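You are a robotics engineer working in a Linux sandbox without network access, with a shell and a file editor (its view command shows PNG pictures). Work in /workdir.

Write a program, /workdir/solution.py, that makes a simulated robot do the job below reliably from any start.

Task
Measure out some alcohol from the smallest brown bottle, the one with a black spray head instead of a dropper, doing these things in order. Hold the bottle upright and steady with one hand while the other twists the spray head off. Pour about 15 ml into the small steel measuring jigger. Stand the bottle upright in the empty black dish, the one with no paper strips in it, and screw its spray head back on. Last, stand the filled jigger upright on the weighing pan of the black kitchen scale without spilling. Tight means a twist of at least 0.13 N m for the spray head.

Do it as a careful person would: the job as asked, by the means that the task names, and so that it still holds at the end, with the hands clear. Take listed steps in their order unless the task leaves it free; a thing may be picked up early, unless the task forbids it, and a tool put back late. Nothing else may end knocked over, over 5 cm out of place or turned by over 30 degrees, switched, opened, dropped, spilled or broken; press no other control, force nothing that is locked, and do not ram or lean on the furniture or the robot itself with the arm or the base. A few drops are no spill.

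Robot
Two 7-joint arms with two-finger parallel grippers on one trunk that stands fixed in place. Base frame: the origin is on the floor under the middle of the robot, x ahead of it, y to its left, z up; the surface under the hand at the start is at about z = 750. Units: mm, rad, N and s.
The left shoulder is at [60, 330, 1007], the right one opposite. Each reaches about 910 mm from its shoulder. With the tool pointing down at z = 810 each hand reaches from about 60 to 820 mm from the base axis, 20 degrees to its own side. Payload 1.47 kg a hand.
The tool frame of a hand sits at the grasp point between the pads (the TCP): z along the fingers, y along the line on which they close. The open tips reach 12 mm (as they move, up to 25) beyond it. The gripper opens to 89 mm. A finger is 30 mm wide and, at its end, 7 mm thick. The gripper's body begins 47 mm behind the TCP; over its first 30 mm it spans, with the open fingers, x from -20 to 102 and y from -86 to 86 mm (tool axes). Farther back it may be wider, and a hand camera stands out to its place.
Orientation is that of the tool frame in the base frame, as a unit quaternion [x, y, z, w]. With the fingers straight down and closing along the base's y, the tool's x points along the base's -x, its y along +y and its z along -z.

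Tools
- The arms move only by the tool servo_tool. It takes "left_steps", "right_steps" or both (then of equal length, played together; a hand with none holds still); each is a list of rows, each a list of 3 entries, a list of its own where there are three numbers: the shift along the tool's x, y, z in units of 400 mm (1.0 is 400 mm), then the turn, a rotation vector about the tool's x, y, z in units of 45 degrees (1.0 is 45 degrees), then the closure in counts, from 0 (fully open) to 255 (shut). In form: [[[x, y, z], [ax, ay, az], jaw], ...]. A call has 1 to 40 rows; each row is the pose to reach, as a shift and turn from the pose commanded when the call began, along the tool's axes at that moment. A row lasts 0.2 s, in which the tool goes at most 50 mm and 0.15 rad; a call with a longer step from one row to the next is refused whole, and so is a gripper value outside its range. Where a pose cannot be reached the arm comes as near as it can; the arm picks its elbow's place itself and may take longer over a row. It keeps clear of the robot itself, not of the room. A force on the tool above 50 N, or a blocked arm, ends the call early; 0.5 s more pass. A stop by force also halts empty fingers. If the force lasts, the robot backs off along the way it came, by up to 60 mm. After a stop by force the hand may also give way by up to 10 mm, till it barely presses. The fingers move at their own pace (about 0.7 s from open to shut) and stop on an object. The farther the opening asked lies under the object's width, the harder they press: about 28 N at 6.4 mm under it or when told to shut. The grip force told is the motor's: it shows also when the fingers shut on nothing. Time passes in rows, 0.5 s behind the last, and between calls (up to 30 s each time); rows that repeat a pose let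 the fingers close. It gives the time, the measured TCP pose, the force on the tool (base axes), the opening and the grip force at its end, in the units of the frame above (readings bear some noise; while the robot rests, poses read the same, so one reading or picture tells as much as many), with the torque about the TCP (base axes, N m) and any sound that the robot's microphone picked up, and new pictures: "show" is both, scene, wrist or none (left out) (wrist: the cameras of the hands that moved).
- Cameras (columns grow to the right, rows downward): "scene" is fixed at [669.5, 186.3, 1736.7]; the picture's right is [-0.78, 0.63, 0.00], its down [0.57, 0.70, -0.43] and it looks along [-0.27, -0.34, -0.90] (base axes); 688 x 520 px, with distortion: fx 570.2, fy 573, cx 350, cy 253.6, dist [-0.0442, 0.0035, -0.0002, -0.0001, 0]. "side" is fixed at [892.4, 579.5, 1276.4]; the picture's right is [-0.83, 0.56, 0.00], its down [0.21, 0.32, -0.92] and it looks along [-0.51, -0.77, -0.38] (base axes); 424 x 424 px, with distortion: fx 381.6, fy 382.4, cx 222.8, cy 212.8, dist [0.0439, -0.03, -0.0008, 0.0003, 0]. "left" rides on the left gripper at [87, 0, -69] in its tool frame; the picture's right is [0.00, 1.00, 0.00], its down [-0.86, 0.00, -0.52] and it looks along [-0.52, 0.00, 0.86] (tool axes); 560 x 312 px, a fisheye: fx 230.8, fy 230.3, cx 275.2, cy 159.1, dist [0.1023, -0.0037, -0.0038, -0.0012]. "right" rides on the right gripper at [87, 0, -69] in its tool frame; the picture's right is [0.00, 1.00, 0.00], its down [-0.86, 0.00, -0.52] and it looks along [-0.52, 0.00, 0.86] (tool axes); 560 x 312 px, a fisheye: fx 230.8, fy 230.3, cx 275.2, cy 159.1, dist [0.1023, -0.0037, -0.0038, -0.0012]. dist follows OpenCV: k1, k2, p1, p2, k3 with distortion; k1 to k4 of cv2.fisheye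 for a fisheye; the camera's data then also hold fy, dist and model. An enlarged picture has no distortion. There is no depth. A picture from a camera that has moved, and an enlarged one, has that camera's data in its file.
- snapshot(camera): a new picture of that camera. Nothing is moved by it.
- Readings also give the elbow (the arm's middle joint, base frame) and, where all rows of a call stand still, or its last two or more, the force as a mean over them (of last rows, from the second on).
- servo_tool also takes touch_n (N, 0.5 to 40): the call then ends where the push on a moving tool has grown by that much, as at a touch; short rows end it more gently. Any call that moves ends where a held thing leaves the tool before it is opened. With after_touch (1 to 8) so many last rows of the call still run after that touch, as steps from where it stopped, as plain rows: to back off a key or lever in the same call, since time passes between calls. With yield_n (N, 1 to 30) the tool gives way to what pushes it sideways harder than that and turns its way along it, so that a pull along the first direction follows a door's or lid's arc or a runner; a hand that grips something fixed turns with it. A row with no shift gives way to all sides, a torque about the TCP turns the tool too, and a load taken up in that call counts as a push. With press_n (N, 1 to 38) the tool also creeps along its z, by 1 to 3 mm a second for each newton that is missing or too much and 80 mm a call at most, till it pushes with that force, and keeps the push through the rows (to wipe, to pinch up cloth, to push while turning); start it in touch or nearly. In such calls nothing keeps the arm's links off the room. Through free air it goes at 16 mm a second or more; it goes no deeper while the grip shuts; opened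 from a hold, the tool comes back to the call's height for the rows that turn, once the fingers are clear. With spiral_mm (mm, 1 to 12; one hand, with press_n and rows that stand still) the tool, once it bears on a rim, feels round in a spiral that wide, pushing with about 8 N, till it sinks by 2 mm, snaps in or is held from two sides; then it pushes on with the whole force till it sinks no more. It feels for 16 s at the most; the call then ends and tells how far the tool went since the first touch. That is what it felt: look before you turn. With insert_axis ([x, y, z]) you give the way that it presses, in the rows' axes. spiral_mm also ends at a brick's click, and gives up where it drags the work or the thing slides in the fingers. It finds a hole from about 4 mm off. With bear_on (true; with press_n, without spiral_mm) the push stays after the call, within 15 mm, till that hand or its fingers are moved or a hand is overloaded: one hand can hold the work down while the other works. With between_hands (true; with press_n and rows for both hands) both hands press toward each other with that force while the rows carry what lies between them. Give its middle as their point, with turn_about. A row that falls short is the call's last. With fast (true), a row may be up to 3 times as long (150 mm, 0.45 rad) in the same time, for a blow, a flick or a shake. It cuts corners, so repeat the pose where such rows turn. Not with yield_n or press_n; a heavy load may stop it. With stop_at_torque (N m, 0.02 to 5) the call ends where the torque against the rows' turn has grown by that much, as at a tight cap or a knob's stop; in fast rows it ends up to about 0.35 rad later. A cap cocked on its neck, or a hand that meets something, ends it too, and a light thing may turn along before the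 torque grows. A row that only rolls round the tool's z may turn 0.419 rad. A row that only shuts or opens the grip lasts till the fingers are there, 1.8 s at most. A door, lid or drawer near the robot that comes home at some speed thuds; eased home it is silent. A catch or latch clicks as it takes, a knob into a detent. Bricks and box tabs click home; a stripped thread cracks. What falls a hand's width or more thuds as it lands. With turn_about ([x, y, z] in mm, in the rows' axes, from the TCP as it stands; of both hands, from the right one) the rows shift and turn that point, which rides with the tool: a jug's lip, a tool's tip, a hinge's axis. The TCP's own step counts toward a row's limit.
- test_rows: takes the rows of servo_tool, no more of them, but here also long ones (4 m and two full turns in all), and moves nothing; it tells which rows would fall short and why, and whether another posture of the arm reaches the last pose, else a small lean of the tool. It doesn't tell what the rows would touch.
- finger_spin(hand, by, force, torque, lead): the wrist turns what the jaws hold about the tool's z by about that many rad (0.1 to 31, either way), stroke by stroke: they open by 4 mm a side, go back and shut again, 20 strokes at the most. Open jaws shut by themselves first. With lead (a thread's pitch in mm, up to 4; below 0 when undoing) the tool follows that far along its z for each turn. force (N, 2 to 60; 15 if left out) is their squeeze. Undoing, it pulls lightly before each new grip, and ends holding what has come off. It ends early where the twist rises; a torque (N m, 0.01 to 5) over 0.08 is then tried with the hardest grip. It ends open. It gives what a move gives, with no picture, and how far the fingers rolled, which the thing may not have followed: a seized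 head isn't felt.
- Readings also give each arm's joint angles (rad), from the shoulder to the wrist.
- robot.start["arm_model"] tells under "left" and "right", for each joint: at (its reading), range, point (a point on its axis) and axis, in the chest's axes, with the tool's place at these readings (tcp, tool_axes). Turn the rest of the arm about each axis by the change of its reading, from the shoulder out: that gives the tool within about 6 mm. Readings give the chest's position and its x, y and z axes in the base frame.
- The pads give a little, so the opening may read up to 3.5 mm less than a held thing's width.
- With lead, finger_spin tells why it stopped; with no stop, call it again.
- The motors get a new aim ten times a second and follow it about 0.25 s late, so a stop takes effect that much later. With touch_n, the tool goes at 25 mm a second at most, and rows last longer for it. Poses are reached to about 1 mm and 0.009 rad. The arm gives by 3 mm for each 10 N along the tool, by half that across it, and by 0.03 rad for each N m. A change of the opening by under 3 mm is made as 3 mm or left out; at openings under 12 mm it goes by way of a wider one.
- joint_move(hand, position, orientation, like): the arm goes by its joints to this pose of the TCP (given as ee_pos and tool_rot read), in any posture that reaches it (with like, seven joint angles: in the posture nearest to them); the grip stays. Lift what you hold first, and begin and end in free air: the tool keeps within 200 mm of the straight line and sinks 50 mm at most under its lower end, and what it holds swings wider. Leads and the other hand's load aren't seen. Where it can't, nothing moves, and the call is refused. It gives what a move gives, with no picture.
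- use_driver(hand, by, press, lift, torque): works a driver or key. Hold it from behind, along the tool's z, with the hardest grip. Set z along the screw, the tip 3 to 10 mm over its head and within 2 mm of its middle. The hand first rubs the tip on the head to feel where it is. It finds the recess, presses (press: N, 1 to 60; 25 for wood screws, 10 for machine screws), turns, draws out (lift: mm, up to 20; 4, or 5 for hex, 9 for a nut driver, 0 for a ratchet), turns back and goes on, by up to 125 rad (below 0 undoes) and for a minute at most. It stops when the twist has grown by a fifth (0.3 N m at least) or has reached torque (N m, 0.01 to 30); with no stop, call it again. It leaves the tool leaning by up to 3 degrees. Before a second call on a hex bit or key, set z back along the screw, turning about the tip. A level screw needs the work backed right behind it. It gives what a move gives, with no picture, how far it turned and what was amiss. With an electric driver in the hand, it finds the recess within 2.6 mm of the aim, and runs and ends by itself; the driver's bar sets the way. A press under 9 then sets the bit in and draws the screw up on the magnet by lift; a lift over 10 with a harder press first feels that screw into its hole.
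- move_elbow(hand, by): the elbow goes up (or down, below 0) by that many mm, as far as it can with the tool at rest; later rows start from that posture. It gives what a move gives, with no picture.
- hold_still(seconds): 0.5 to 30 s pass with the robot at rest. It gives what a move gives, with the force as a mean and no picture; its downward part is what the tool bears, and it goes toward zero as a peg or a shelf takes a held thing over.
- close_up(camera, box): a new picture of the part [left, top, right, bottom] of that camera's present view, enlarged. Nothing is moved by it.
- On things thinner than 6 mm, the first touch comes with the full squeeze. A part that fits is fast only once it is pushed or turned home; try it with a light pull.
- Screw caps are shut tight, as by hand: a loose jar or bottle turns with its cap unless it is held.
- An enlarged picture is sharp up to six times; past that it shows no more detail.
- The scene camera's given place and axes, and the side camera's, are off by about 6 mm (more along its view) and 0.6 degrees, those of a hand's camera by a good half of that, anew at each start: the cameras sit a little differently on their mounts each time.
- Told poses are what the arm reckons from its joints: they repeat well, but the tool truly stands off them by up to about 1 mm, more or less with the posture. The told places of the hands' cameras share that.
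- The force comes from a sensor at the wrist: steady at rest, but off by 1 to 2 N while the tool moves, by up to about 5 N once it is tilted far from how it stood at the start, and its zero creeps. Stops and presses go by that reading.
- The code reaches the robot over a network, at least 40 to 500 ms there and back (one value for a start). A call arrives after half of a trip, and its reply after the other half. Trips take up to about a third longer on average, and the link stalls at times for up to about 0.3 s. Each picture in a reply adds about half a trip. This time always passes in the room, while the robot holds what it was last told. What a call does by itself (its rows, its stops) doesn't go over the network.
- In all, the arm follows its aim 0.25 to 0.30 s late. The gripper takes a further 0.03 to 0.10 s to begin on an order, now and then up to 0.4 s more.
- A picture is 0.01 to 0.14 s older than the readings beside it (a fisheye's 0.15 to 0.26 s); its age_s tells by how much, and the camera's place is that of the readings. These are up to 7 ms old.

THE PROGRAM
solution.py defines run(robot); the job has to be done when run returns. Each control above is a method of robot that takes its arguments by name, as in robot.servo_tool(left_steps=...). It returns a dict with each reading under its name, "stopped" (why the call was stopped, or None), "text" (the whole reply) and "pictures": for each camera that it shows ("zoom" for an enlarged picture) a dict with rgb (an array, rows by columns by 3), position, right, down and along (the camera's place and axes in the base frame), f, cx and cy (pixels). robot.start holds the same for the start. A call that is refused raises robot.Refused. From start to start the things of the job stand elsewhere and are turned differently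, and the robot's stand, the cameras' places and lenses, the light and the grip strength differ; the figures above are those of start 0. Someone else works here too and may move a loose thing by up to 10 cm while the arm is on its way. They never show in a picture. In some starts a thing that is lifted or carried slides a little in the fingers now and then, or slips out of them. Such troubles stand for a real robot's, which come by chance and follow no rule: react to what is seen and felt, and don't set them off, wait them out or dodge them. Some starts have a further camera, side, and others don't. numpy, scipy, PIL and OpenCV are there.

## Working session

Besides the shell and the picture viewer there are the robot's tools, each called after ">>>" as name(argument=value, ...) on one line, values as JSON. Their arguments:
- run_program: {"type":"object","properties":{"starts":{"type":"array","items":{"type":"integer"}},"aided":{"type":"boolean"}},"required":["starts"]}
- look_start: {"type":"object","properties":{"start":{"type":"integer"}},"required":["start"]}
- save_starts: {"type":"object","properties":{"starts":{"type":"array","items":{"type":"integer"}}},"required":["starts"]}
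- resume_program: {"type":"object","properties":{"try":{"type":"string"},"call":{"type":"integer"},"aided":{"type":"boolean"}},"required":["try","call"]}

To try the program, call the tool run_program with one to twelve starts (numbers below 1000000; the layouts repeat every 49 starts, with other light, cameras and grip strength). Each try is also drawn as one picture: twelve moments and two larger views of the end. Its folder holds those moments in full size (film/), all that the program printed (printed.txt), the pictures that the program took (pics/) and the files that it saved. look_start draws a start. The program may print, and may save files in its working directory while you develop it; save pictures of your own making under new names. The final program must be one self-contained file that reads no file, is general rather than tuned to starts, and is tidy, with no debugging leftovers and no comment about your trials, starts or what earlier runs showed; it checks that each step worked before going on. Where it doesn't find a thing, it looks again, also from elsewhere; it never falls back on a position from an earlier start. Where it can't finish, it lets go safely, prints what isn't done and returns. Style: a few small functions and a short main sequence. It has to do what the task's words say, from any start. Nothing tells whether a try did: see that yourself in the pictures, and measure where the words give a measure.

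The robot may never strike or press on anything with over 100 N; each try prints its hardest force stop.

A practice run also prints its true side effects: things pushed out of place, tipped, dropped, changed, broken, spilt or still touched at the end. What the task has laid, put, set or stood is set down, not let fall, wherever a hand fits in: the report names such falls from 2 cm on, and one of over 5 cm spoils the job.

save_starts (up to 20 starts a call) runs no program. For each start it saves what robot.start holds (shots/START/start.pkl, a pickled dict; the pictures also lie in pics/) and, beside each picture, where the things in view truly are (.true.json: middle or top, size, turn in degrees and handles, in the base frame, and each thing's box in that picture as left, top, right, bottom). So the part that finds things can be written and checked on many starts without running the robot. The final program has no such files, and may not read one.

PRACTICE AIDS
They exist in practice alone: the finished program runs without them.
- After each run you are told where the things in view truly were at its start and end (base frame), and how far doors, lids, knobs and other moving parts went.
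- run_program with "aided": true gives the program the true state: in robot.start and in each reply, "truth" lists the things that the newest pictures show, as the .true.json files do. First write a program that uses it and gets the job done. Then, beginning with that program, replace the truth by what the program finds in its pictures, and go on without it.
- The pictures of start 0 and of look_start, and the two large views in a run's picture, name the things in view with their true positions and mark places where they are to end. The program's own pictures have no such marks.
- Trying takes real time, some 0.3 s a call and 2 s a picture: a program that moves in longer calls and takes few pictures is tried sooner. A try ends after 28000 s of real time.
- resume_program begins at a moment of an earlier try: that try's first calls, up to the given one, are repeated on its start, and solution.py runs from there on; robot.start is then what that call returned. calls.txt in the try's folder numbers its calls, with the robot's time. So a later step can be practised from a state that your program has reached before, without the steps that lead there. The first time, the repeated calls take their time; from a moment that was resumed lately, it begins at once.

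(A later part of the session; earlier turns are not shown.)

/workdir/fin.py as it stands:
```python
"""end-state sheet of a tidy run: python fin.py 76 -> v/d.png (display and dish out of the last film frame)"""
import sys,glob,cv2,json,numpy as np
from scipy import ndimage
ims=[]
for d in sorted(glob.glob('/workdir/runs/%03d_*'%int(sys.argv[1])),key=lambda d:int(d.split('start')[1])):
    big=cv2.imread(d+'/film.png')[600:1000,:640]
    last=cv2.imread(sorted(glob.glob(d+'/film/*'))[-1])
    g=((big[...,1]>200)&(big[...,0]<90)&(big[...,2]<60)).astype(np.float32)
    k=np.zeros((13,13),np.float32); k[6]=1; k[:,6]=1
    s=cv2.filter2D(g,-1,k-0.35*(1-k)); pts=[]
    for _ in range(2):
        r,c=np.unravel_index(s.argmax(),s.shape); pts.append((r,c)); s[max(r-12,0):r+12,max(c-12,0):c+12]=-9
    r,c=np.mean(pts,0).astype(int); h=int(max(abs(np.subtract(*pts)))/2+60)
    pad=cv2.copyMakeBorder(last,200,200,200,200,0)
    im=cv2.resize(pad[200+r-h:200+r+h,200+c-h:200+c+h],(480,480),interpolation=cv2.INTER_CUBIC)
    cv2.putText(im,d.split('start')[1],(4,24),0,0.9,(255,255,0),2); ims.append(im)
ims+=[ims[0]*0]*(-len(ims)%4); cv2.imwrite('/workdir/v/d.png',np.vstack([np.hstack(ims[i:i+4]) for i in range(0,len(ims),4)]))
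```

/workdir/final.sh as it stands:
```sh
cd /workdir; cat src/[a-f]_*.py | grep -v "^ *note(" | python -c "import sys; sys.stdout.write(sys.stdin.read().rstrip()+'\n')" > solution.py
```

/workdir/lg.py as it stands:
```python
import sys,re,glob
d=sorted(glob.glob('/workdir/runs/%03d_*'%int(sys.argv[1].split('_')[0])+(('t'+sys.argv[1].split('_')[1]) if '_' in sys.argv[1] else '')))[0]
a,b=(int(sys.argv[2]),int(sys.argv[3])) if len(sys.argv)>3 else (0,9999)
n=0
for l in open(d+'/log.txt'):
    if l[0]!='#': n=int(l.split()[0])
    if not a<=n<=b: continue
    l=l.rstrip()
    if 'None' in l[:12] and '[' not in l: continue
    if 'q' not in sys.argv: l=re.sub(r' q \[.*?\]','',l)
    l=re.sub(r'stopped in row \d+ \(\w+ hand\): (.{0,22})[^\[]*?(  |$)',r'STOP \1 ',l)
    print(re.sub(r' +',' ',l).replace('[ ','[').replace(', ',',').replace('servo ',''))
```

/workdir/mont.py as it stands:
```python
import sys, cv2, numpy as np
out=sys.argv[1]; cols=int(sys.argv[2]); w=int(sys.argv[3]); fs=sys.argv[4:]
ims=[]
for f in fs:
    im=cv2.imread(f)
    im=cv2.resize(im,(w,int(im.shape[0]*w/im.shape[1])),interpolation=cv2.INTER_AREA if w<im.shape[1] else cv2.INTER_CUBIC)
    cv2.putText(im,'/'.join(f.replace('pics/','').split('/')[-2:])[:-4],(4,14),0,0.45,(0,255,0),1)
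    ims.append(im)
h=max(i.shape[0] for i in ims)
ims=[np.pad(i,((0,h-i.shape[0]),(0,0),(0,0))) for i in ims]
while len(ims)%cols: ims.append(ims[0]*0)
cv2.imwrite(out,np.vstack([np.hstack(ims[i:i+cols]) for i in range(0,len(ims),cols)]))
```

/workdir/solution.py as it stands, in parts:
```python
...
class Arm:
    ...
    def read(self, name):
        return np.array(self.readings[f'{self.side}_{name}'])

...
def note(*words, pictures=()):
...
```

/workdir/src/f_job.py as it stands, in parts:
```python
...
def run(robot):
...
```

```bash
cd /workdir && python lg.py 96_94 0 16 | cut -c1-170; python lg.py 96_94 17 99 | cut -c1-170 | grep -E "^#|STOP"
```

```text
# bring head 0.50 [310.4 -69.5 973.1 -129.3 8. ] -107.44 | true [391,502,885,90,163]
3 361.2 l [312.5 -70.5 972.8 -129.2 8. ] F [0.5 0.1 -0.4] Tz -0.06 w 13.9 head[302,-83,871,1,-172]
4 362.3 l [310.8 -68.9 972.8 -129. 8.1] F [0.6 0.2 -0.4] Tz -0.05 w 13.9 head[301,-82,871,1,-172]
5 363.4 l [309.3 -69.5 961.6 -129.1 8.1] F [0.5 0.2 -0.3] Tz -0.04 w 13.9 head[299,-82,860,1,-172]
# tube head [309.3 -69.5 961.6 -129.1 8.1] 0.74 [-1. 1. 0. 0.] | true [299,-82,860,1,-172] v1
7 370.5 l [311.4 -70.5 905.8 -129.7 7.6] F [0.4 0.2 -0.4] Tz -0.04 w 13.9 head[301,-84,804,1,-173]
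8 375.3 l [310.8 -69. 869.7 -129.2 8.1] F [0.5 -0.1 0.2] Tz -0.08 w 13.9 STOP the force on the tool bottle[300,-82,755,1,38] head[300,-82,768,1,-172]
9 376.8 l [310.7 -69. 869.7 -129.2 8.1] F [0.5 0. -0.2] Tz -0.06 w 49.6 bottle[300,-82,755,0,38] head[300,-82,768,0,-172]
10 378.8 l [366.5 -0.8 875.9 -129.1 8.1] F [0.3 -0.1 -0.5] Tz -0.04 w 49.6
11 380.3 l [366.5 -0.7 875.8 -129.2 8.1] F [0.4 0.1 -0.6] Tz -0.04 w 88.8
12 382.0 l [347.3 -23.2 1031.9 -129.2 8.2] F [0.6 0. -0.7] Tz -0.08 w 88.8
14 384.7 l joint [439.5 521. 1100.2 -39.9 65. ] F [0.2 0.7 -0.2] Tz -0.05 w 88.8
15 387.5 r joint [334.2 -137.2 1002.6 120.8 15. ] F [0.9 2. -0.8] Tz 0.27 w 88.8
# neck bottle 0.15 [300. -76.9 755. 0. ] [301. -81. 755. 0.] | true [301,-81,755,0,38] v2
# turned 69.82 False
# turned 139.63 False
# turned 209.61 False
# turned 279.59 False
# turned 349.00 False
52 467.0 l [300.8 -81.3 849.3 142.9 89.6] F [0.2 0.3 0. ] Tz -0.04 w 22.1 STOP the torque grew by the bottle[301,-81,755,0,38] head[301,-81,765,0,-172]
# turned 361.94 True
# fine bottle 0.41 [301.4 -82.2 755. 0. ] | true [301,-81,755,0,38] v3
```

```bash
cd /workdir && sh final.sh && cp solution.py solution_097.py && grep -c "note(" solution.py; awk 'length>120' solution.py | wc -l; python -c "exec(open('solution.py').read())"; diff solution_086.py solution.py
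```

```text
0
0
21a22
>         'button': Grip('head', 8, 104, 15, 50, 14),
316a318
> TUBE_TIP = against(round_outline([(11, 1.5, 17, 1.5, 3)], [(10, 1.5, -40, 40, 6)]), -GREY)
784a787,794
> def tube_lean(arm, grip):
>     """How far aside of where it should hang the hand sees the tip of the dip tube, of a head held from the side."""
>     foot = np.r_[(arm.pose() - grasp(grip, np.zeros(3), arm.pose()[3]))[:3], 0]
>     view = arm.zoom(foot[:3] + 25 * UP, 40)
>     score, seen = fit(TUBE_TIP, view, foot, [20, 20, 0, 0], [1, 0.5])
>     return (seen - foot) * (score > 0.6)
> 
> 
787c797
<     up = 100
---
>     arm.move(grasp(grip, place, heading, 100), step=15)
789,790c799,801
<         arm.move(grasp(grip, place + offset, heading, up + 12), step=15)
<         up = lower(arm, grip, place, heading, grasp(grip, place + offset, heading, 50), grasp(grip, place, heading, 30))
---
>         aim = place + offset - (0 if grip == 'twist' else tube_lean(arm, grip))
>         up = lower(arm, grip, place, heading, grasp(grip, aim, heading, 90), grasp(grip, aim, heading, 60),
>                    grasp(grip, place, heading, 24))
793c804
<         arm.shift(UP * 12)
---
>         arm.shift(UP * (100 - up), step=10)
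804c815
<         thread_tube(arm, grip, place, heading)
---
>         thread_tube(arm, grip if arm.holds(grip) else 'button', place, heading)
```

>>> run_program(starts=[186,187,188,189,190,191,192,193,194,195,196,197], aided=false)

```text
start 186: the program ran to its end; ended at 539 s after 277 calls; force stops 0; side effects: none; picture: runs/097_start186/film.png
truly, at the start (base frame, mm): spray bottle middle [775.0, -144.0, 790.0], turned -50.0 degrees; jigger middle [803.0, -36.0, 793.0], turned 153.0 degrees; empty dish middle [310.0, -160.0, 765.0], turned 78.0 degrees; kitchen scale pan top [438.0, 130.0, 768.0], turned -90.0 degrees; kitchen scale tare button middle [334.0, 75.0, 769.0], slid to -0.0 (shut 0.0, open 2.0); kitchen scale middle [420.0, 130.0, 759.0], turned -90.0 degrees; record card middle [648.0, 114.0, 751.0], turned -88.0 degrees
truly, at the end (base frame, mm): spray bottle middle [307.0, -161.0, 795.0], turned -132.0 degrees; jigger middle [434.0, 128.0, 811.0], turned 142.0 degrees; empty dish middle [310.0, -160.0, 765.0], turned 78.0 degrees; kitchen scale pan top [438.0, 130.0, 768.0], turned -90.0 degrees; ink pad middle [610.0, 675.0, 758.0], turned -90.0 degrees; used glove middle [641.0, 398.0, 764.0]; metal sheet middle [679.0, -488.0, 751.0], turned -93.0 degrees; rubber stamp middle [545.0, 785.0, 789.0], turned -90.0 degrees; scent menu middle [670.0, 397.0, 751.0], turned -88.0 degrees; candle jar middle [739.0, -401.0, 798.0], turned -20.0 degrees
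truly, parts that move: kitchen scale tare button slides from 0 (shut) to 2 (open) mm: -0 at the start, -0 to -0 on the way, -0 at the end; spray button slides from 0 (shut) to 4 (open) mm: -0 at the start, -0 to -0 on the way, -0 at the end

start 187: the program ran to its end; ended at 356 s after 210 calls; force stops 0; side effects: none; picture: runs/097_start187/film.png
truly, at the start (base frame, mm): spray bottle middle [725.0, -144.0, 790.0], turned -50.0 degrees; jigger middle [788.0, -92.0, 793.0], turned -82.0 degrees; empty dish middle [323.0, -147.0, 765.0], turned 173.0 degrees; kitchen scale pan top [388.0, 130.0, 768.0], turned -90.0 degrees; kitchen scale middle [370.0, 130.0, 759.0], turned -90.0 degrees; kitchen scale tare button middle [284.0, 75.0, 769.0], slid to -0.0 (shut 0.0, open 2.0); record card middle [598.0, 114.0, 751.0], turned -88.0 degrees
truly, at the end (base frame, mm): spray bottle middle [322.0, -147.0, 795.0], turned -89.0 degrees; jigger middle [383.0, 127.0, 811.0], turned -87.0 degrees; empty dish middle [323.0, -147.0, 765.0], turned 173.0 degrees; kitchen scale pan top [388.0, 130.0, 768.0], turned -90.0 degrees; used glove middle [591.0, 398.0, 764.0]; ink pad middle [560.0, 675.0, 758.0], turned -90.0 degrees; metal sheet middle [629.0, -488.0, 751.0], turned -93.0 degrees; scent menu middle [620.0, 397.0, 751.0], turned -88.0 degrees; candle jar middle [689.0, -401.0, 798.0], turned -20.0 degrees; rubber stamp middle [495.0, 785.0, 789.0], turned -90.0 degrees; metal sheet middle [633.0, 324.0, 750.0], turned -89.0 degrees; fork middle [712.0, 552.0, 757.0], turned 150.0 degrees
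truly, parts that move: kitchen scale tare button slides from 0 (shut) to 2 (open) mm: -0 at the start, -0 to -0 on the way, -0 at the end; spray button slides from 0 (shut) to 4 (open) mm: -0 at the start, -0 to -0 on the way, -0 at the end

start 188: the program ran to its end; ended at 384 s after 208 calls; force stops 0; side effects: none; picture: runs/097_start188/film.png
truly, at the start (base frame, mm): spray bottle middle [775.0, -144.0, 790.0], turned -50.0 degrees; jigger middle [773.0, 97.0, 793.0], turned -90.0 degrees; empty dish middle [453.0, -263.0, 765.0], turned -4.0 degrees; kitchen scale pan top [438.0, 130.0, 768.0], turned -90.0 degrees; kitchen scale tare button middle [334.0, 75.0, 769.0], slid to -0.0 (shut 0.0, open 2.0); kitchen scale middle [420.0, 130.0, 759.0], turned -90.0 degrees
truly, at the end (base frame, mm): spray bottle middle [451.0, -264.0, 795.0], turned -143.0 degrees; jigger middle [435.0, 127.0, 811.0], turned -80.0 degrees; empty dish middle [453.0, -263.0, 765.0], turned -4.0 degrees; kitchen scale pan top [438.0, 130.0, 768.0], turned -90.0 degrees; spray button middle [451.0, -264.0, 859.0], slid to -0.0 (shut 0.0, open 4.0); spray head middle [451.0, -264.0, 806.0], turned -83.0 degrees; ink pad middle [610.0, 675.0, 758.0], turned -90.0 degrees; used glove middle [641.0, 398.0, 764.0]; metal sheet middle [679.0, -488.0, 751.0], turned -93.0 degrees; rubber stamp middle [545.0, 785.0, 789.0], turned -90.0 degrees; scent menu middle [670.0, 397.0, 751.0], turned -88.0 degrees; candle jar middle [739.0, -401.0, 798.0], turned -20.0 degrees
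truly, parts that move: kitchen scale tare button slides from 0 (shut) to 2 (open) mm: -0 at the start, -0 to -0 on the way, -0 at the end; spray button slides from 0 (shut) to 4 (open) mm: -0 at the start, -0 to -0 on the way, -0 at the end

start 189: the program ran to its end; ended at 492 s after 225 calls; force stops 0; side effects: none; picture: runs/097_start189/film.png
truly, at the start (base frame, mm): spray bottle middle [725.0, -194.0, 790.0], turned -50.0 degrees; jigger middle [754.0, -84.0, 793.0], turned -78.0 degrees; empty dish middle [273.0, -381.0, 765.0], turned 58.0 degrees; kitchen scale pan top [388.0, 80.0, 768.0], turned -90.0 degrees; kitchen scale middle [370.0, 80.0, 759.0], turned -90.0 degrees; kitchen scale tare button middle [284.0, 25.0, 769.0], slid to -0.0 (shut 0.0, open 2.0); record card middle [598.0, 64.0, 751.0], turned -88.0 degrees; spray button middle [725.0, -194.0, 854.0], slid to -0.0 (shut 0.0, open 4.0); spray head middle [725.0, -194.0, 801.0], turned -50.0 degrees; paper straw middle [611.0, 229.0, 756.0], turned 177.0 degrees
truly, at the end (base frame, mm): spray bottle middle [273.0, -382.0, 795.0], turned -89.0 degrees; jigger middle [385.0, 76.0, 811.0], turned -64.0 degrees; empty dish middle [273.0, -381.0, 765.0], turned 58.0 degrees; kitchen scale pan top [388.0, 80.0, 768.0], turned -90.0 degrees; spray button middle [273.0, -382.0, 859.0], slid to -0.0 (shut 0.0, open 4.0); spray head middle [273.0, -382.0, 806.0], turned -30.0 degrees; ink pad middle [560.0, 625.0, 758.0], turned -90.0 degrees; rubber stamp middle [495.0, 735.0, 789.0], turned -90.0 degrees; metal sheet middle [629.0, -538.0, 751.0], turned -93.0 degrees; candle jar middle [689.0, -451.0, 798.0], turned -20.0 degrees; used glove middle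 [591.0, 348.0, 764.0]; scent menu middle [620.0, 347.0, 751.0], turned -88.0 degrees; dial middle [520.0, 825.0, 798.0], turned to 0.0 degrees (shut 0.0, open 355.0); fork middle [712.0, 501.0, 757.0], turned 150.0 degrees; gift card middle [610.0, 745.0, 750.0], turned -86.0 degrees
truly, parts that move: kitchen scale tare button slides from 0 (shut) to 2 (open) mm: -0 at the start, -0 to -0 on the way, -0 at the end; spray button slides from 0 (shut) to 4 (open) mm: -0 at the start, -0 to -0 on the way, -0 at the end; dial turns from 0 (shut) to 355 (open) degrees: 0 at the start, 0 to 0 on the way, 0 at the end

start 190: the program ran to its end; ended at 383 s after 212 calls; force stops 0; side effects: none; picture: runs/097_start190/film.png
truly, at the start (base frame, mm): spray bottle middle [725.0, -144.0, 790.0], turned -50.0 degrees; jigger middle [919.0, 131.0, 793.0], turned -85.0 degrees; empty dish middle [281.0, -41.0, 765.0], turned 169.0 degrees; kitchen scale pan top [388.0, 130.0, 768.0], turned -90.0 degrees; kitchen scale middle [370.0, 130.0, 759.0], turned -90.0 degrees; kitchen scale tare button middle [284.0, 75.0, 769.0], slid to -0.0 (shut 0.0, open 2.0); record card middle [598.0, 114.0, 751.0], turned -88.0 degrees; paper straw middle [611.0, 279.0, 756.0], turned 177.0 degrees; instruction card middle [635.0, 263.0, 752.0], turned -90.0 degrees; scent menu middle [640.0, 270.0, 751.0], turned -91.0 degrees; metal sheet middle [633.0, 324.0, 750.0], turned -89.0 degrees; used glove middle [591.0, 398.0, 764.0]; paper straw middle [695.0, 16.0, 754.0], turned -92.0 degrees; scent strip middle [732.0, 241.0, 752.0], turned 95.0 degrees; scent menu middle [620.0, 397.0, 751.0], turned -88.0 degrees
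truly, at the end (base frame, mm): spray bottle middle [281.0, -43.0, 795.0], turned -20.0 degrees; jigger middle [388.0, 128.0, 811.0], turned -30.0 degrees; empty dish middle [281.0, -41.0, 765.0], turned 169.0 degrees; kitchen scale pan top [388.0, 130.0, 768.0], turned -90.0 degrees; used glove middle [591.0, 398.0, 764.0]; ink pad middle [560.0, 675.0, 758.0], turned -90.0 degrees; metal sheet middle [629.0, -488.0, 751.0], turned -93.0 degrees; scent menu middle [620.0, 397.0, 751.0], turned -88.0 degrees; candle jar middle [689.0, -401.0, 798.0], turned -20.0 degrees; rubber stamp middle [495.0, 785.0, 789.0], turned -90.0 degrees; metal sheet middle [633.0, 324.0, 750.0], turned -89.0 degrees; fork middle [712.0, 551.0, 757.0], turned 150.0 degrees
truly, parts that move: kitchen scale tare button slides from 0 (shut) to 2 (open) mm: -0 at the start, -0 to -0 on the way, -0 at the end; spray button slides from 0 (shut) to 4 (open) mm: -0 at the start, -0 to -0 on the way, -0 at the end

start 191: the program ran to its end; ended at 468 s after 229 calls; force stops 0; side effects: none; picture: runs/097_start191/film.png
truly, at the start (base frame, mm): spray bottle middle [725.0, -144.0, 790.0], turned -50.0 degrees; jigger middle [723.0, 97.0, 793.0], turned -90.0 degrees; empty dish middle [252.0, -80.0, 765.0], turned 5.0 degrees; kitchen scale pan top [388.0, 130.0, 768.0], turned -90.0 degrees; spray button middle [725.0, -144.0, 854.0], slid to -0.0 (shut 0.0, open 4.0); kitchen scale middle [370.0, 130.0, 759.0], turned -90.0 degrees; kitchen scale tare button middle [284.0, 75.0, 769.0], slid to -0.0 (shut 0.0, open 2.0); spray head middle [725.0, -144.0, 801.0], turned -50.0 degrees
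truly, at the end (base frame, mm): spray bottle middle [254.0, -82.0, 795.0], turned -97.0 degrees; jigger middle [387.0, 128.0, 811.0], turned -103.0 degrees; empty dish middle [252.0, -80.0, 765.0], turned 5.0 degrees; kitchen scale pan top [388.0, 130.0, 768.0], turned -90.0 degrees; used glove middle [591.0, 398.0, 764.0]; ink pad middle [560.0, 675.0, 758.0], turned -90.0 degrees; metal sheet middle [629.0, -488.0, 751.0], turned -93.0 degrees; scent menu middle [620.0, 397.0, 751.0], turned -88.0 degrees; candle jar middle [689.0, -401.0, 798.0], turned -20.0 degrees; rubber stamp middle [495.0, 785.0, 789.0], turned -90.0 degrees; metal sheet middle [633.0, 324.0, 750.0], turned -89.0 degrees; fork middle [712.0, 551.0, 757.0], turned 150.0 degrees
truly, parts that move: spray button slides from 0 (shut) to 4 (open) mm: -0 at the start, -0 to -0 on the way, -0 at the end; kitchen scale tare button slides from 0 (shut) to 2 (open) mm: -0 at the start, -0 to -0 on the way, -0 at the end

start 192: the program ran to its end; ended at 413 s after 212 calls; force stops 0; side effects: none; picture: runs/097_start192/film.png
truly, at the start (base frame, mm): spray bottle middle [725.0, -144.0, 790.0], turned -50.0 degrees; jigger middle [711.0, 132.0, 793.0], turned -115.0 degrees; empty dish middle [300.0, -84.0, 765.0], turned 112.0 degrees; kitchen scale pan top [388.0, 130.0, 768.0], turned -90.0 degrees; kitchen scale middle [370.0, 130.0, 759.0], turned -90.0 degrees; kitchen scale tare button middle [284.0, 75.0, 769.0], slid to -0.0 (shut 0.0, open 2.0)
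truly, at the end (base frame, mm): spray bottle middle [300.0, -86.0, 795.0], turned -89.0 degrees; jigger middle [388.0, 127.0, 811.0], turned -88.0 degrees; empty dish middle [300.0, -84.0, 765.0], turned 112.0 degrees; kitchen scale pan top [388.0, 130.0, 768.0], turned -90.0 degrees; used glove middle [591.0, 398.0, 764.0]; ink pad middle [560.0, 675.0, 758.0], turned -90.0 degrees; metal sheet middle [629.0, -488.0, 751.0], turned -93.0 degrees; scent menu middle [620.0, 397.0, 751.0], turned -88.0 degrees; candle jar middle [689.0, -401.0, 798.0], turned -20.0 degrees; rubber stamp middle [495.0, 785.0, 789.0], turned -90.0 degrees; metal sheet middle [633.0, 324.0, 750.0], turned -89.0 degrees; fork middle [712.0, 552.0, 757.0], turned 150.0 degrees
truly, parts that move: kitchen scale tare button slides from 0 (shut) to 2 (open) mm: -0 at the start, -0 to -0 on the way, -0 at the end; spray button slides from 0 (shut) to 4 (open) mm: -0 at the start, -0 to -0 on the way, -0 at the end

start 193: the program ran to its end; ended at 367 s after 214 calls; force stops 0; side effects: none; picture: runs/097_start193/film.png
truly, at the start (base frame, mm): spray bottle middle [725.0, -144.0, 790.0], turned -50.0 degrees; jigger middle [704.0, 110.0, 793.0], turned -149.0 degrees; empty dish middle [431.0, -110.0, 765.0], turned 6.0 degrees; kitchen scale pan top [388.0, 130.0, 768.0], turned -90.0 degrees; kitchen scale middle [370.0, 130.0, 759.0], turned -90.0 degrees; kitchen scale tare button middle [284.0, 75.0, 769.0], slid to -0.0 (shut 0.0, open 2.0); spray button middle [725.0, -144.0, 854.0], slid to -0.0 (shut 0.0, open 4.0); record card middle [598.0, 114.0, 751.0], turned -88.0 degrees; paper straw middle [611.0, 279.0, 756.0], turned 177.0 degrees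; spray head middle [725.0, -144.0, 801.0], turned -50.0 degrees; instruction card middle [635.0, 263.0, 752.0], turned -90.0 degrees; scent menu middle [640.0, 270.0, 751.0], turned -91.0 degrees; metal sheet middle [633.0, 324.0, 750.0], turned -89.0 degrees; used glove middle [591.0, 398.0, 764.0]; scent menu middle [620.0, 397.0, 751.0], turned -88.0 degrees; scent strip middle [733.0, -299.0, 783.0], turned -120.0 degrees
truly, at the end (base frame, mm): spray bottle middle [434.0, -110.0, 795.0], turned -52.0 degrees; jigger middle [386.0, 129.0, 811.0], turned -137.0 degrees; empty dish middle [431.0, -110.0, 765.0], turned 6.0 degrees; kitchen scale pan top [388.0, 130.0, 768.0], turned -90.0 degrees; used glove middle [591.0, 398.0, 764.0]; ink pad middle [560.0, 675.0, 758.0], turned -90.0 degrees; metal sheet middle [629.0, -488.0, 751.0], turned -93.0 degrees; scent menu middle [620.0, 397.0, 751.0], turned -88.0 degrees; candle jar middle [689.0, -401.0, 798.0], turned -20.0 degrees; rubber stamp middle [495.0, 785.0, 789.0], turned -90.0 degrees; metal sheet middle [633.0, 324.0, 750.0], turned -89.0 degrees; fork middle [712.0, 551.0, 757.0], turned 150.0 degrees
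truly, parts that move: kitchen scale tare button slides from 0 (shut) to 2 (open) mm: -0 at the start, -0 to -0 on the way, -0 at the end; spray button slides from 0 (shut) to 4 (open) mm: -0 at the start, -0 to -0 on the way, -0 at the end

start 194: the program ran to its end; ended at 428 s after 211 calls; force stops 0; side effects: none; picture: runs/097_start194/film.png
truly, at the start (base frame, mm): spray bottle middle [725.0, -144.0, 790.0], turned -50.0 degrees; jigger middle [703.0, 129.0, 793.0], turned 118.0 degrees; empty dish middle [256.0, -157.0, 765.0], turned 19.0 degrees; kitchen scale pan top [388.0, 130.0, 768.0], turned -90.0 degrees; kitchen scale middle [370.0, 130.0, 759.0], turned -90.0 degrees; kitchen scale tare button middle [284.0, 75.0, 769.0], slid to -0.0 (shut 0.0, open 2.0)
truly, at the end (base frame, mm): spray bottle middle [254.0, -158.0, 795.0], turned -75.0 degrees; jigger middle [383.0, 129.0, 811.0], turned 99.0 degrees; empty dish middle [256.0, -157.0, 765.0], turned 19.0 degrees; kitchen scale pan top [388.0, 130.0, 768.0], turned -90.0 degrees; used glove middle [591.0, 398.0, 764.0]; ink pad middle [560.0, 675.0, 758.0], turned -90.0 degrees; metal sheet middle [629.0, -488.0, 751.0], turned -93.0 degrees; scent menu middle [620.0, 397.0, 751.0], turned -88.0 degrees; candle jar middle [689.0, -401.0, 798.0], turned -20.0 degrees; rubber stamp middle [495.0, 785.0, 789.0], turned -90.0 degrees; metal sheet middle [633.0, 324.0, 750.0], turned -89.0 degrees; fork middle [712.0, 552.0, 757.0], turned 150.0 degrees
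truly, parts that move: kitchen scale tare button slides from 0 (shut) to 2 (open) mm: -0 at the start, -0 to -0 on the way, -0 at the end; spray button slides from 0 (shut) to 4 (open) mm: -0 at the start, -0 to -0 on the way, -0 at the end

start 195: the program ran to its end; ended at 366 s after 211 calls; force stops 0; side effects: none; picture: runs/097_start195/film.png
truly, at the start (base frame, mm): spray bottle middle [725.0, -144.0, 790.0], turned -50.0 degrees; jigger middle [701.0, 116.0, 793.0], turned 154.0 degrees; empty dish middle [332.0, -99.0, 765.0], turned -115.0 degrees; kitchen scale pan top [388.0, 130.0, 768.0], turned -90.0 degrees; kitchen scale middle [370.0, 130.0, 759.0], turned -90.0 degrees; kitchen scale tare button middle [284.0, 75.0, 769.0], slid to -0.0 (shut 0.0, open 2.0); record card middle [598.0, 114.0, 751.0], turned -88.0 degrees; spray button middle [725.0, -144.0, 854.0], slid to -0.0 (shut 0.0, open 4.0)
truly, at the end (base frame, mm): spray bottle middle [332.0, -98.0, 795.0], turned 60.0 degrees; jigger middle [383.0, 126.0, 811.0], turned -166.0 degrees; empty dish middle [332.0, -99.0, 765.0], turned -115.0 degrees; kitchen scale pan top [388.0, 130.0, 768.0], turned -90.0 degrees; used glove middle [591.0, 398.0, 764.0]; ink pad middle [560.0, 675.0, 758.0], turned -90.0 degrees; metal sheet middle [629.0, -488.0, 751.0], turned -93.0 degrees; scent menu middle [620.0, 397.0, 751.0], turned -88.0 degrees; candle jar middle [689.0, -401.0, 798.0], turned -20.0 degrees; rubber stamp middle [495.0, 785.0, 789.0], turned -90.0 degrees; metal sheet middle [633.0, 324.0, 750.0], turned -89.0 degrees; fork middle [712.0, 551.0, 757.0], turned 150.0 degrees
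truly, parts that move: kitchen scale tare button slides from 0 (shut) to 2 (open) mm: -0 at the start, -0 to -0 on the way, -0 at the end; spray button slides from 0 (shut) to 4 (open) mm: -0 at the start, -0 to -0 on the way, -0 at the end

start 196: the program ran to its end; ended at 518 s after 283 calls; force stops 0; side effects: none; picture: runs/097_start196/film.png
truly, at the start (base frame, mm): spray bottle middle [725.0, -194.0, 790.0], turned -50.0 degrees; jigger middle [768.0, -117.0, 793.0], turned 130.0 degrees; empty dish middle [425.0, -166.0, 765.0], turned -12.0 degrees; kitchen scale pan top [388.0, 80.0, 768.0], turned -90.0 degrees; kitchen scale tare button middle [284.0, 25.0, 769.0], slid to -0.0 (shut 0.0, open 2.0); kitchen scale middle [370.0, 80.0, 759.0], turned -90.0 degrees; spray button middle [725.0, -194.0, 854.0], slid to -0.0 (shut 0.0, open 4.0); spray head middle [725.0, -194.0, 801.0], turned -50.0 degrees
truly, at the end (base frame, mm): spray bottle middle [425.0, -167.0, 795.0], turned -55.0 degrees; jigger middle [386.0, 78.0, 811.0], turned -168.0 degrees; empty dish middle [425.0, -166.0, 765.0], turned -12.0 degrees; kitchen scale pan top [388.0, 80.0, 768.0], turned -90.0 degrees; ink pad middle [560.0, 625.0, 758.0], turned -90.0 degrees; rubber stamp middle [495.0, 735.0, 789.0], turned -90.0 degrees; metal sheet middle [629.0, -538.0, 751.0], turned -93.0 degrees; candle jar middle [689.0, -451.0, 798.0], turned -20.0 degrees; used glove middle [591.0, 348.0, 764.0]; spray button middle [425.0, -167.0, 859.0], slid to -0.0 (shut 0.0, open 4.0); scent menu middle [620.0, 347.0, 751.0], turned -88.0 degrees; dial middle [520.0, 825.0, 798.0], turned to 0.0 degrees (shut 0.0, open 355.0); spray head middle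 [425.0, -167.0, 806.0], turned 178.0 degrees; fork middle [712.0, 501.0, 757.0], turned 150.0 degrees; gift card middle [610.0, 745.0, 750.0], turned -86.0 degrees
truly, parts that move: kitchen scale tare button slides from 0 (shut) to 2 (open) mm: -0 at the start, -0 to -0 on the way, -0 at the end; spray button slides from 0 (shut) to 4 (open) mm: -0 at the start, -0 to -0 on the way, -0 at the end; dial turns from 0 (shut) to 355 (open) degrees: 0 at the start, 0 to 0 on the way, 0 at the end

start 197: the program ran to its end; ended at 406 s after 210 calls; force stops 0; side effects: none; picture: runs/097_start197/film.png
truly, at the start (base frame, mm): spray bottle middle [775.0, -144.0, 790.0], turned -50.0 degrees; jigger middle [773.0, 98.0, 793.0], turned -90.0 degrees; empty dish middle [465.0, -346.0, 765.0], turned -38.0 degrees; kitchen scale pan top [438.0, 130.0, 768.0], turned -90.0 degrees; kitchen scale tare button middle [334.0, 75.0, 769.0], slid to -0.0 (shut 0.0, open 2.0); kitchen scale middle [420.0, 130.0, 759.0], turned -90.0 degrees; record card middle [648.0, 114.0, 751.0], turned -88.0 degrees
truly, at the end (base frame, mm): spray bottle middle [466.0, -347.0, 795.0], turned -97.0 degrees; jigger middle [435.0, 127.0, 811.0], turned -107.0 degrees; empty dish middle [465.0, -346.0, 765.0], turned -38.0 degrees; kitchen scale pan top [438.0, 130.0, 768.0], turned -90.0 degrees; spray button middle [466.0, -347.0, 859.0], slid to -0.0 (shut 0.0, open 4.0); spray head middle [466.0, -347.0, 806.0], turned -37.0 degrees; ink pad middle [610.0, 675.0, 758.0], turned -90.0 degrees; used glove middle [641.0, 398.0, 764.0]; metal sheet middle [679.0, -488.0, 751.0], turned -93.0 degrees; rubber stamp middle [545.0, 785.0, 789.0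], turned -90.0 degrees; scent menu middle [670.0, 397.0, 751.0], turned -88.0 degrees; candle jar middle [739.0, -401.0, 798.0], turned -20.0 degrees
truly, parts that move: kitchen scale tare button slides from 0 (shut) to 2 (open) mm: -0 at the start, -0 to -0 on the way, -0 at the end; spray button slides from 0 (shut) to 4 (open) mm: -0 at the start, -0 to -0 on the way, -0 at the end
```

```bash
cd /workdir && python fin.py 97; cat runs/097_*/printed.txt
# where the program had to look for a lost thing: hand snapshots after the first survey
for d in runs/097_*; do echo -n "$d: "; awk '$4=="snapshot" && $1>25 {printf "%s(%ss) ", $1, $2}' $d/calls.txt; echo; done
```

```text
runs/097_start186: 98(200.2s) 100(202.1s) 185(326.9s) 187(328.8s) 
runs/097_start187: 
runs/097_start188: 
runs/097_start189: 
runs/097_start190: 
runs/097_start191: 
runs/097_start192: 
runs/097_start193: 
runs/097_start194: 
runs/097_start195: 
runs/097_start196: 170(262.5s) 172(263.8s) 189(310.7s) 191(312.1s) 
runs/097_start197: 
```

View /workdir/v/d.png

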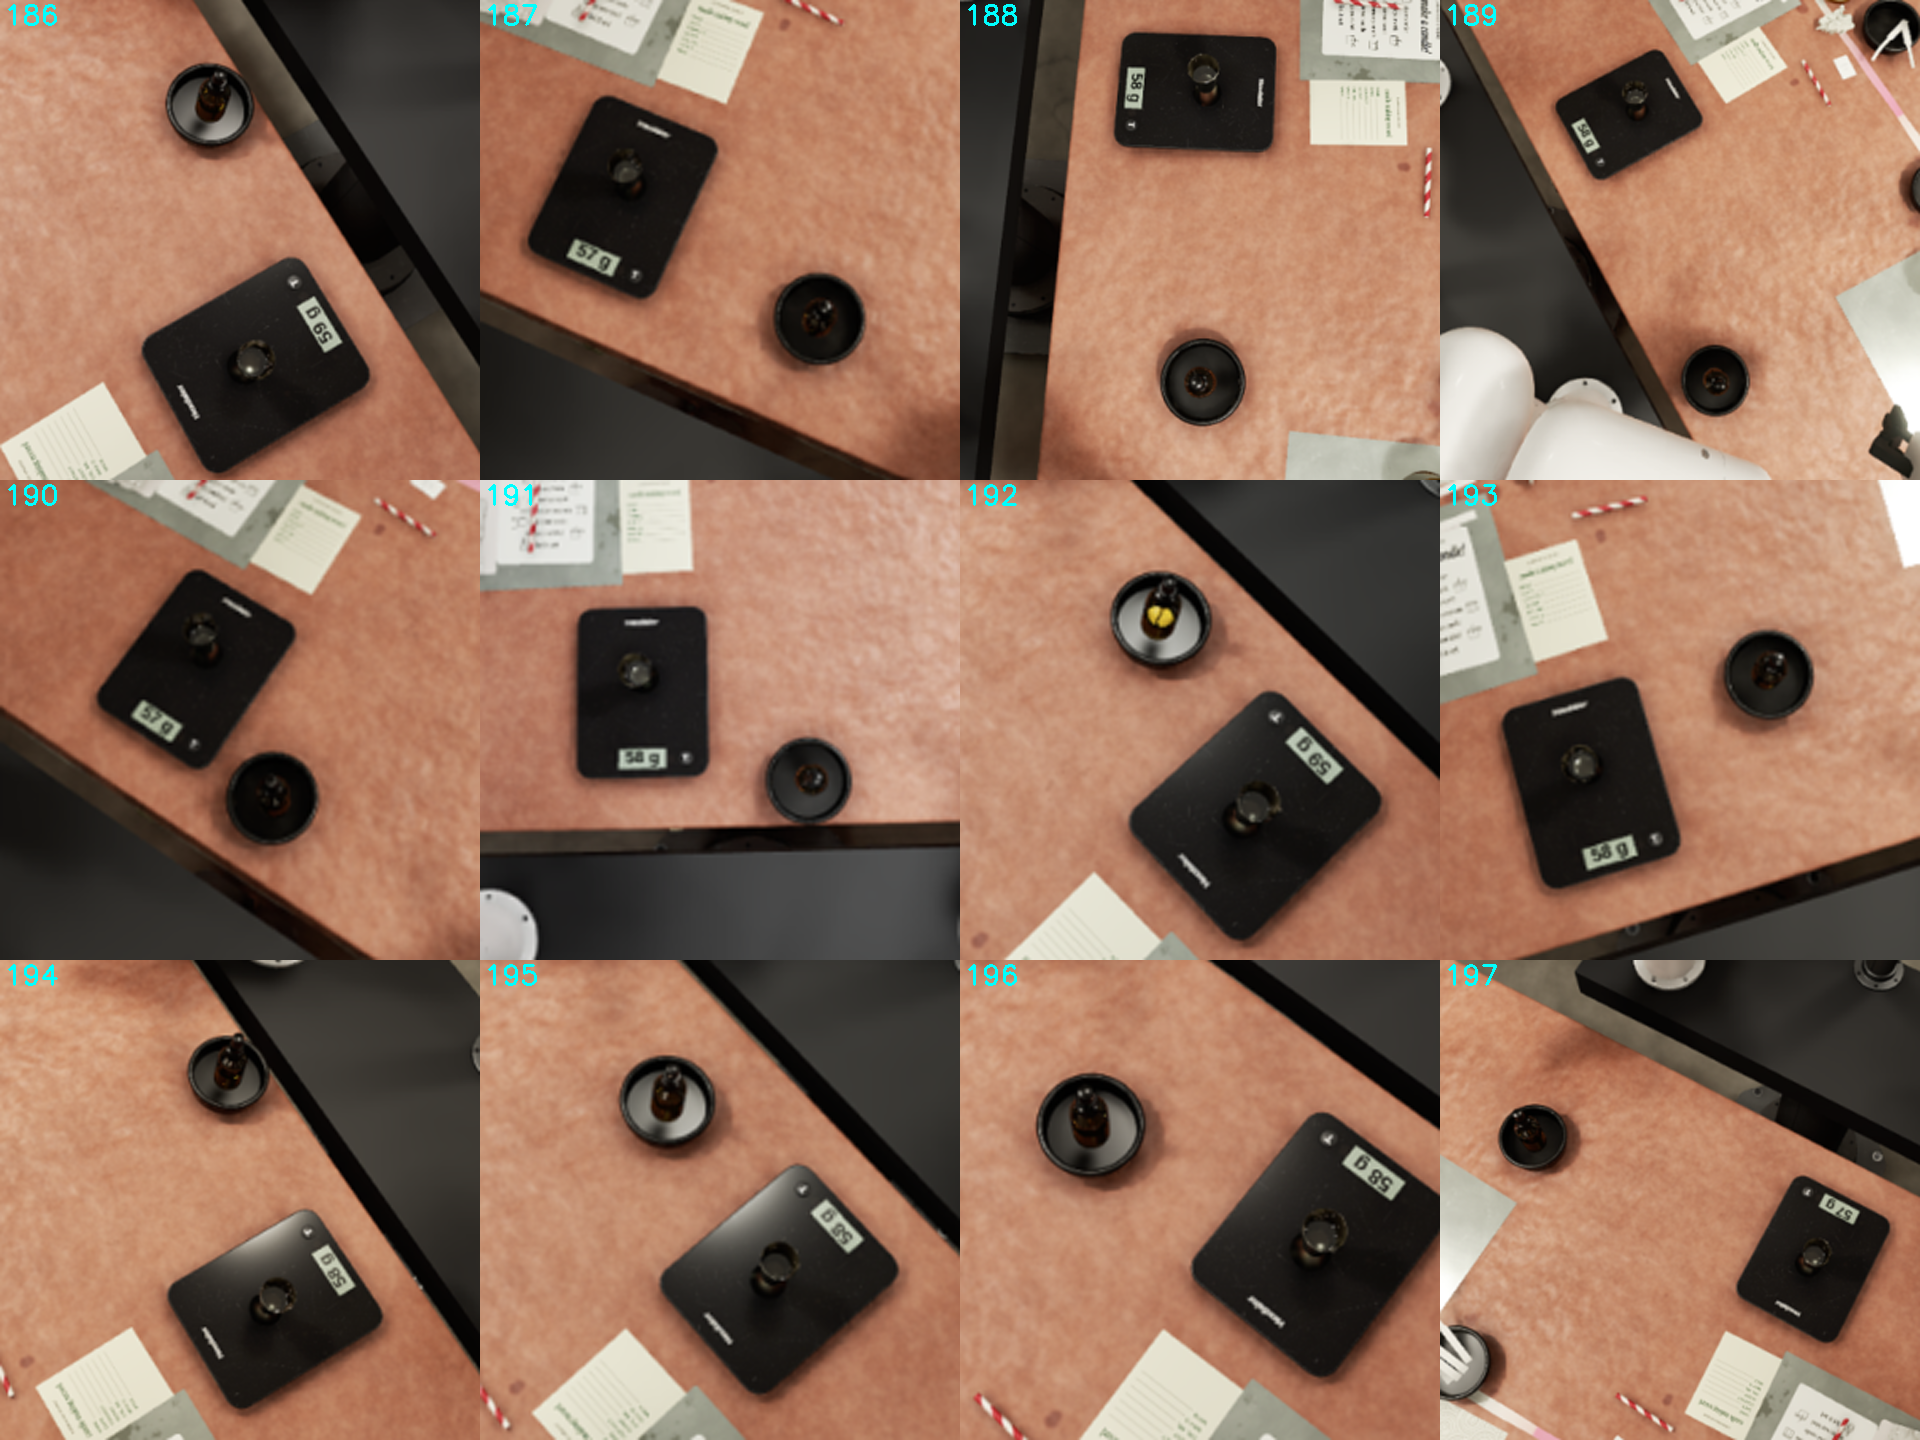

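```bash
cd /workdir; cat > look.py <<'EOF'
import sys,glob,subprocess
fs=[]
for r in sys.argv[1:]:
    d='runs/%03d_start%s/pics/'%(int(r.split('_')[0]),r.split('_')[1])
    all_=sorted(glob.glob(d+'*.png'))
    idx=[i for i,f in enumerate(all_) if ('left' in f[-9:] or 'right' in f[-10:]) and int(f.split('/')[-1][:3])>30]
    pick=sorted({j for i in idx[1::2] for j in (i-2,i,i+1,i+2)})
    fs+=[all_[j] for j in pick]
subprocess.run(['python','mont.py','v/a.png','4','400',*fs])
EOF
python look.py 97_186 97_196
```

```text
(no output)
```

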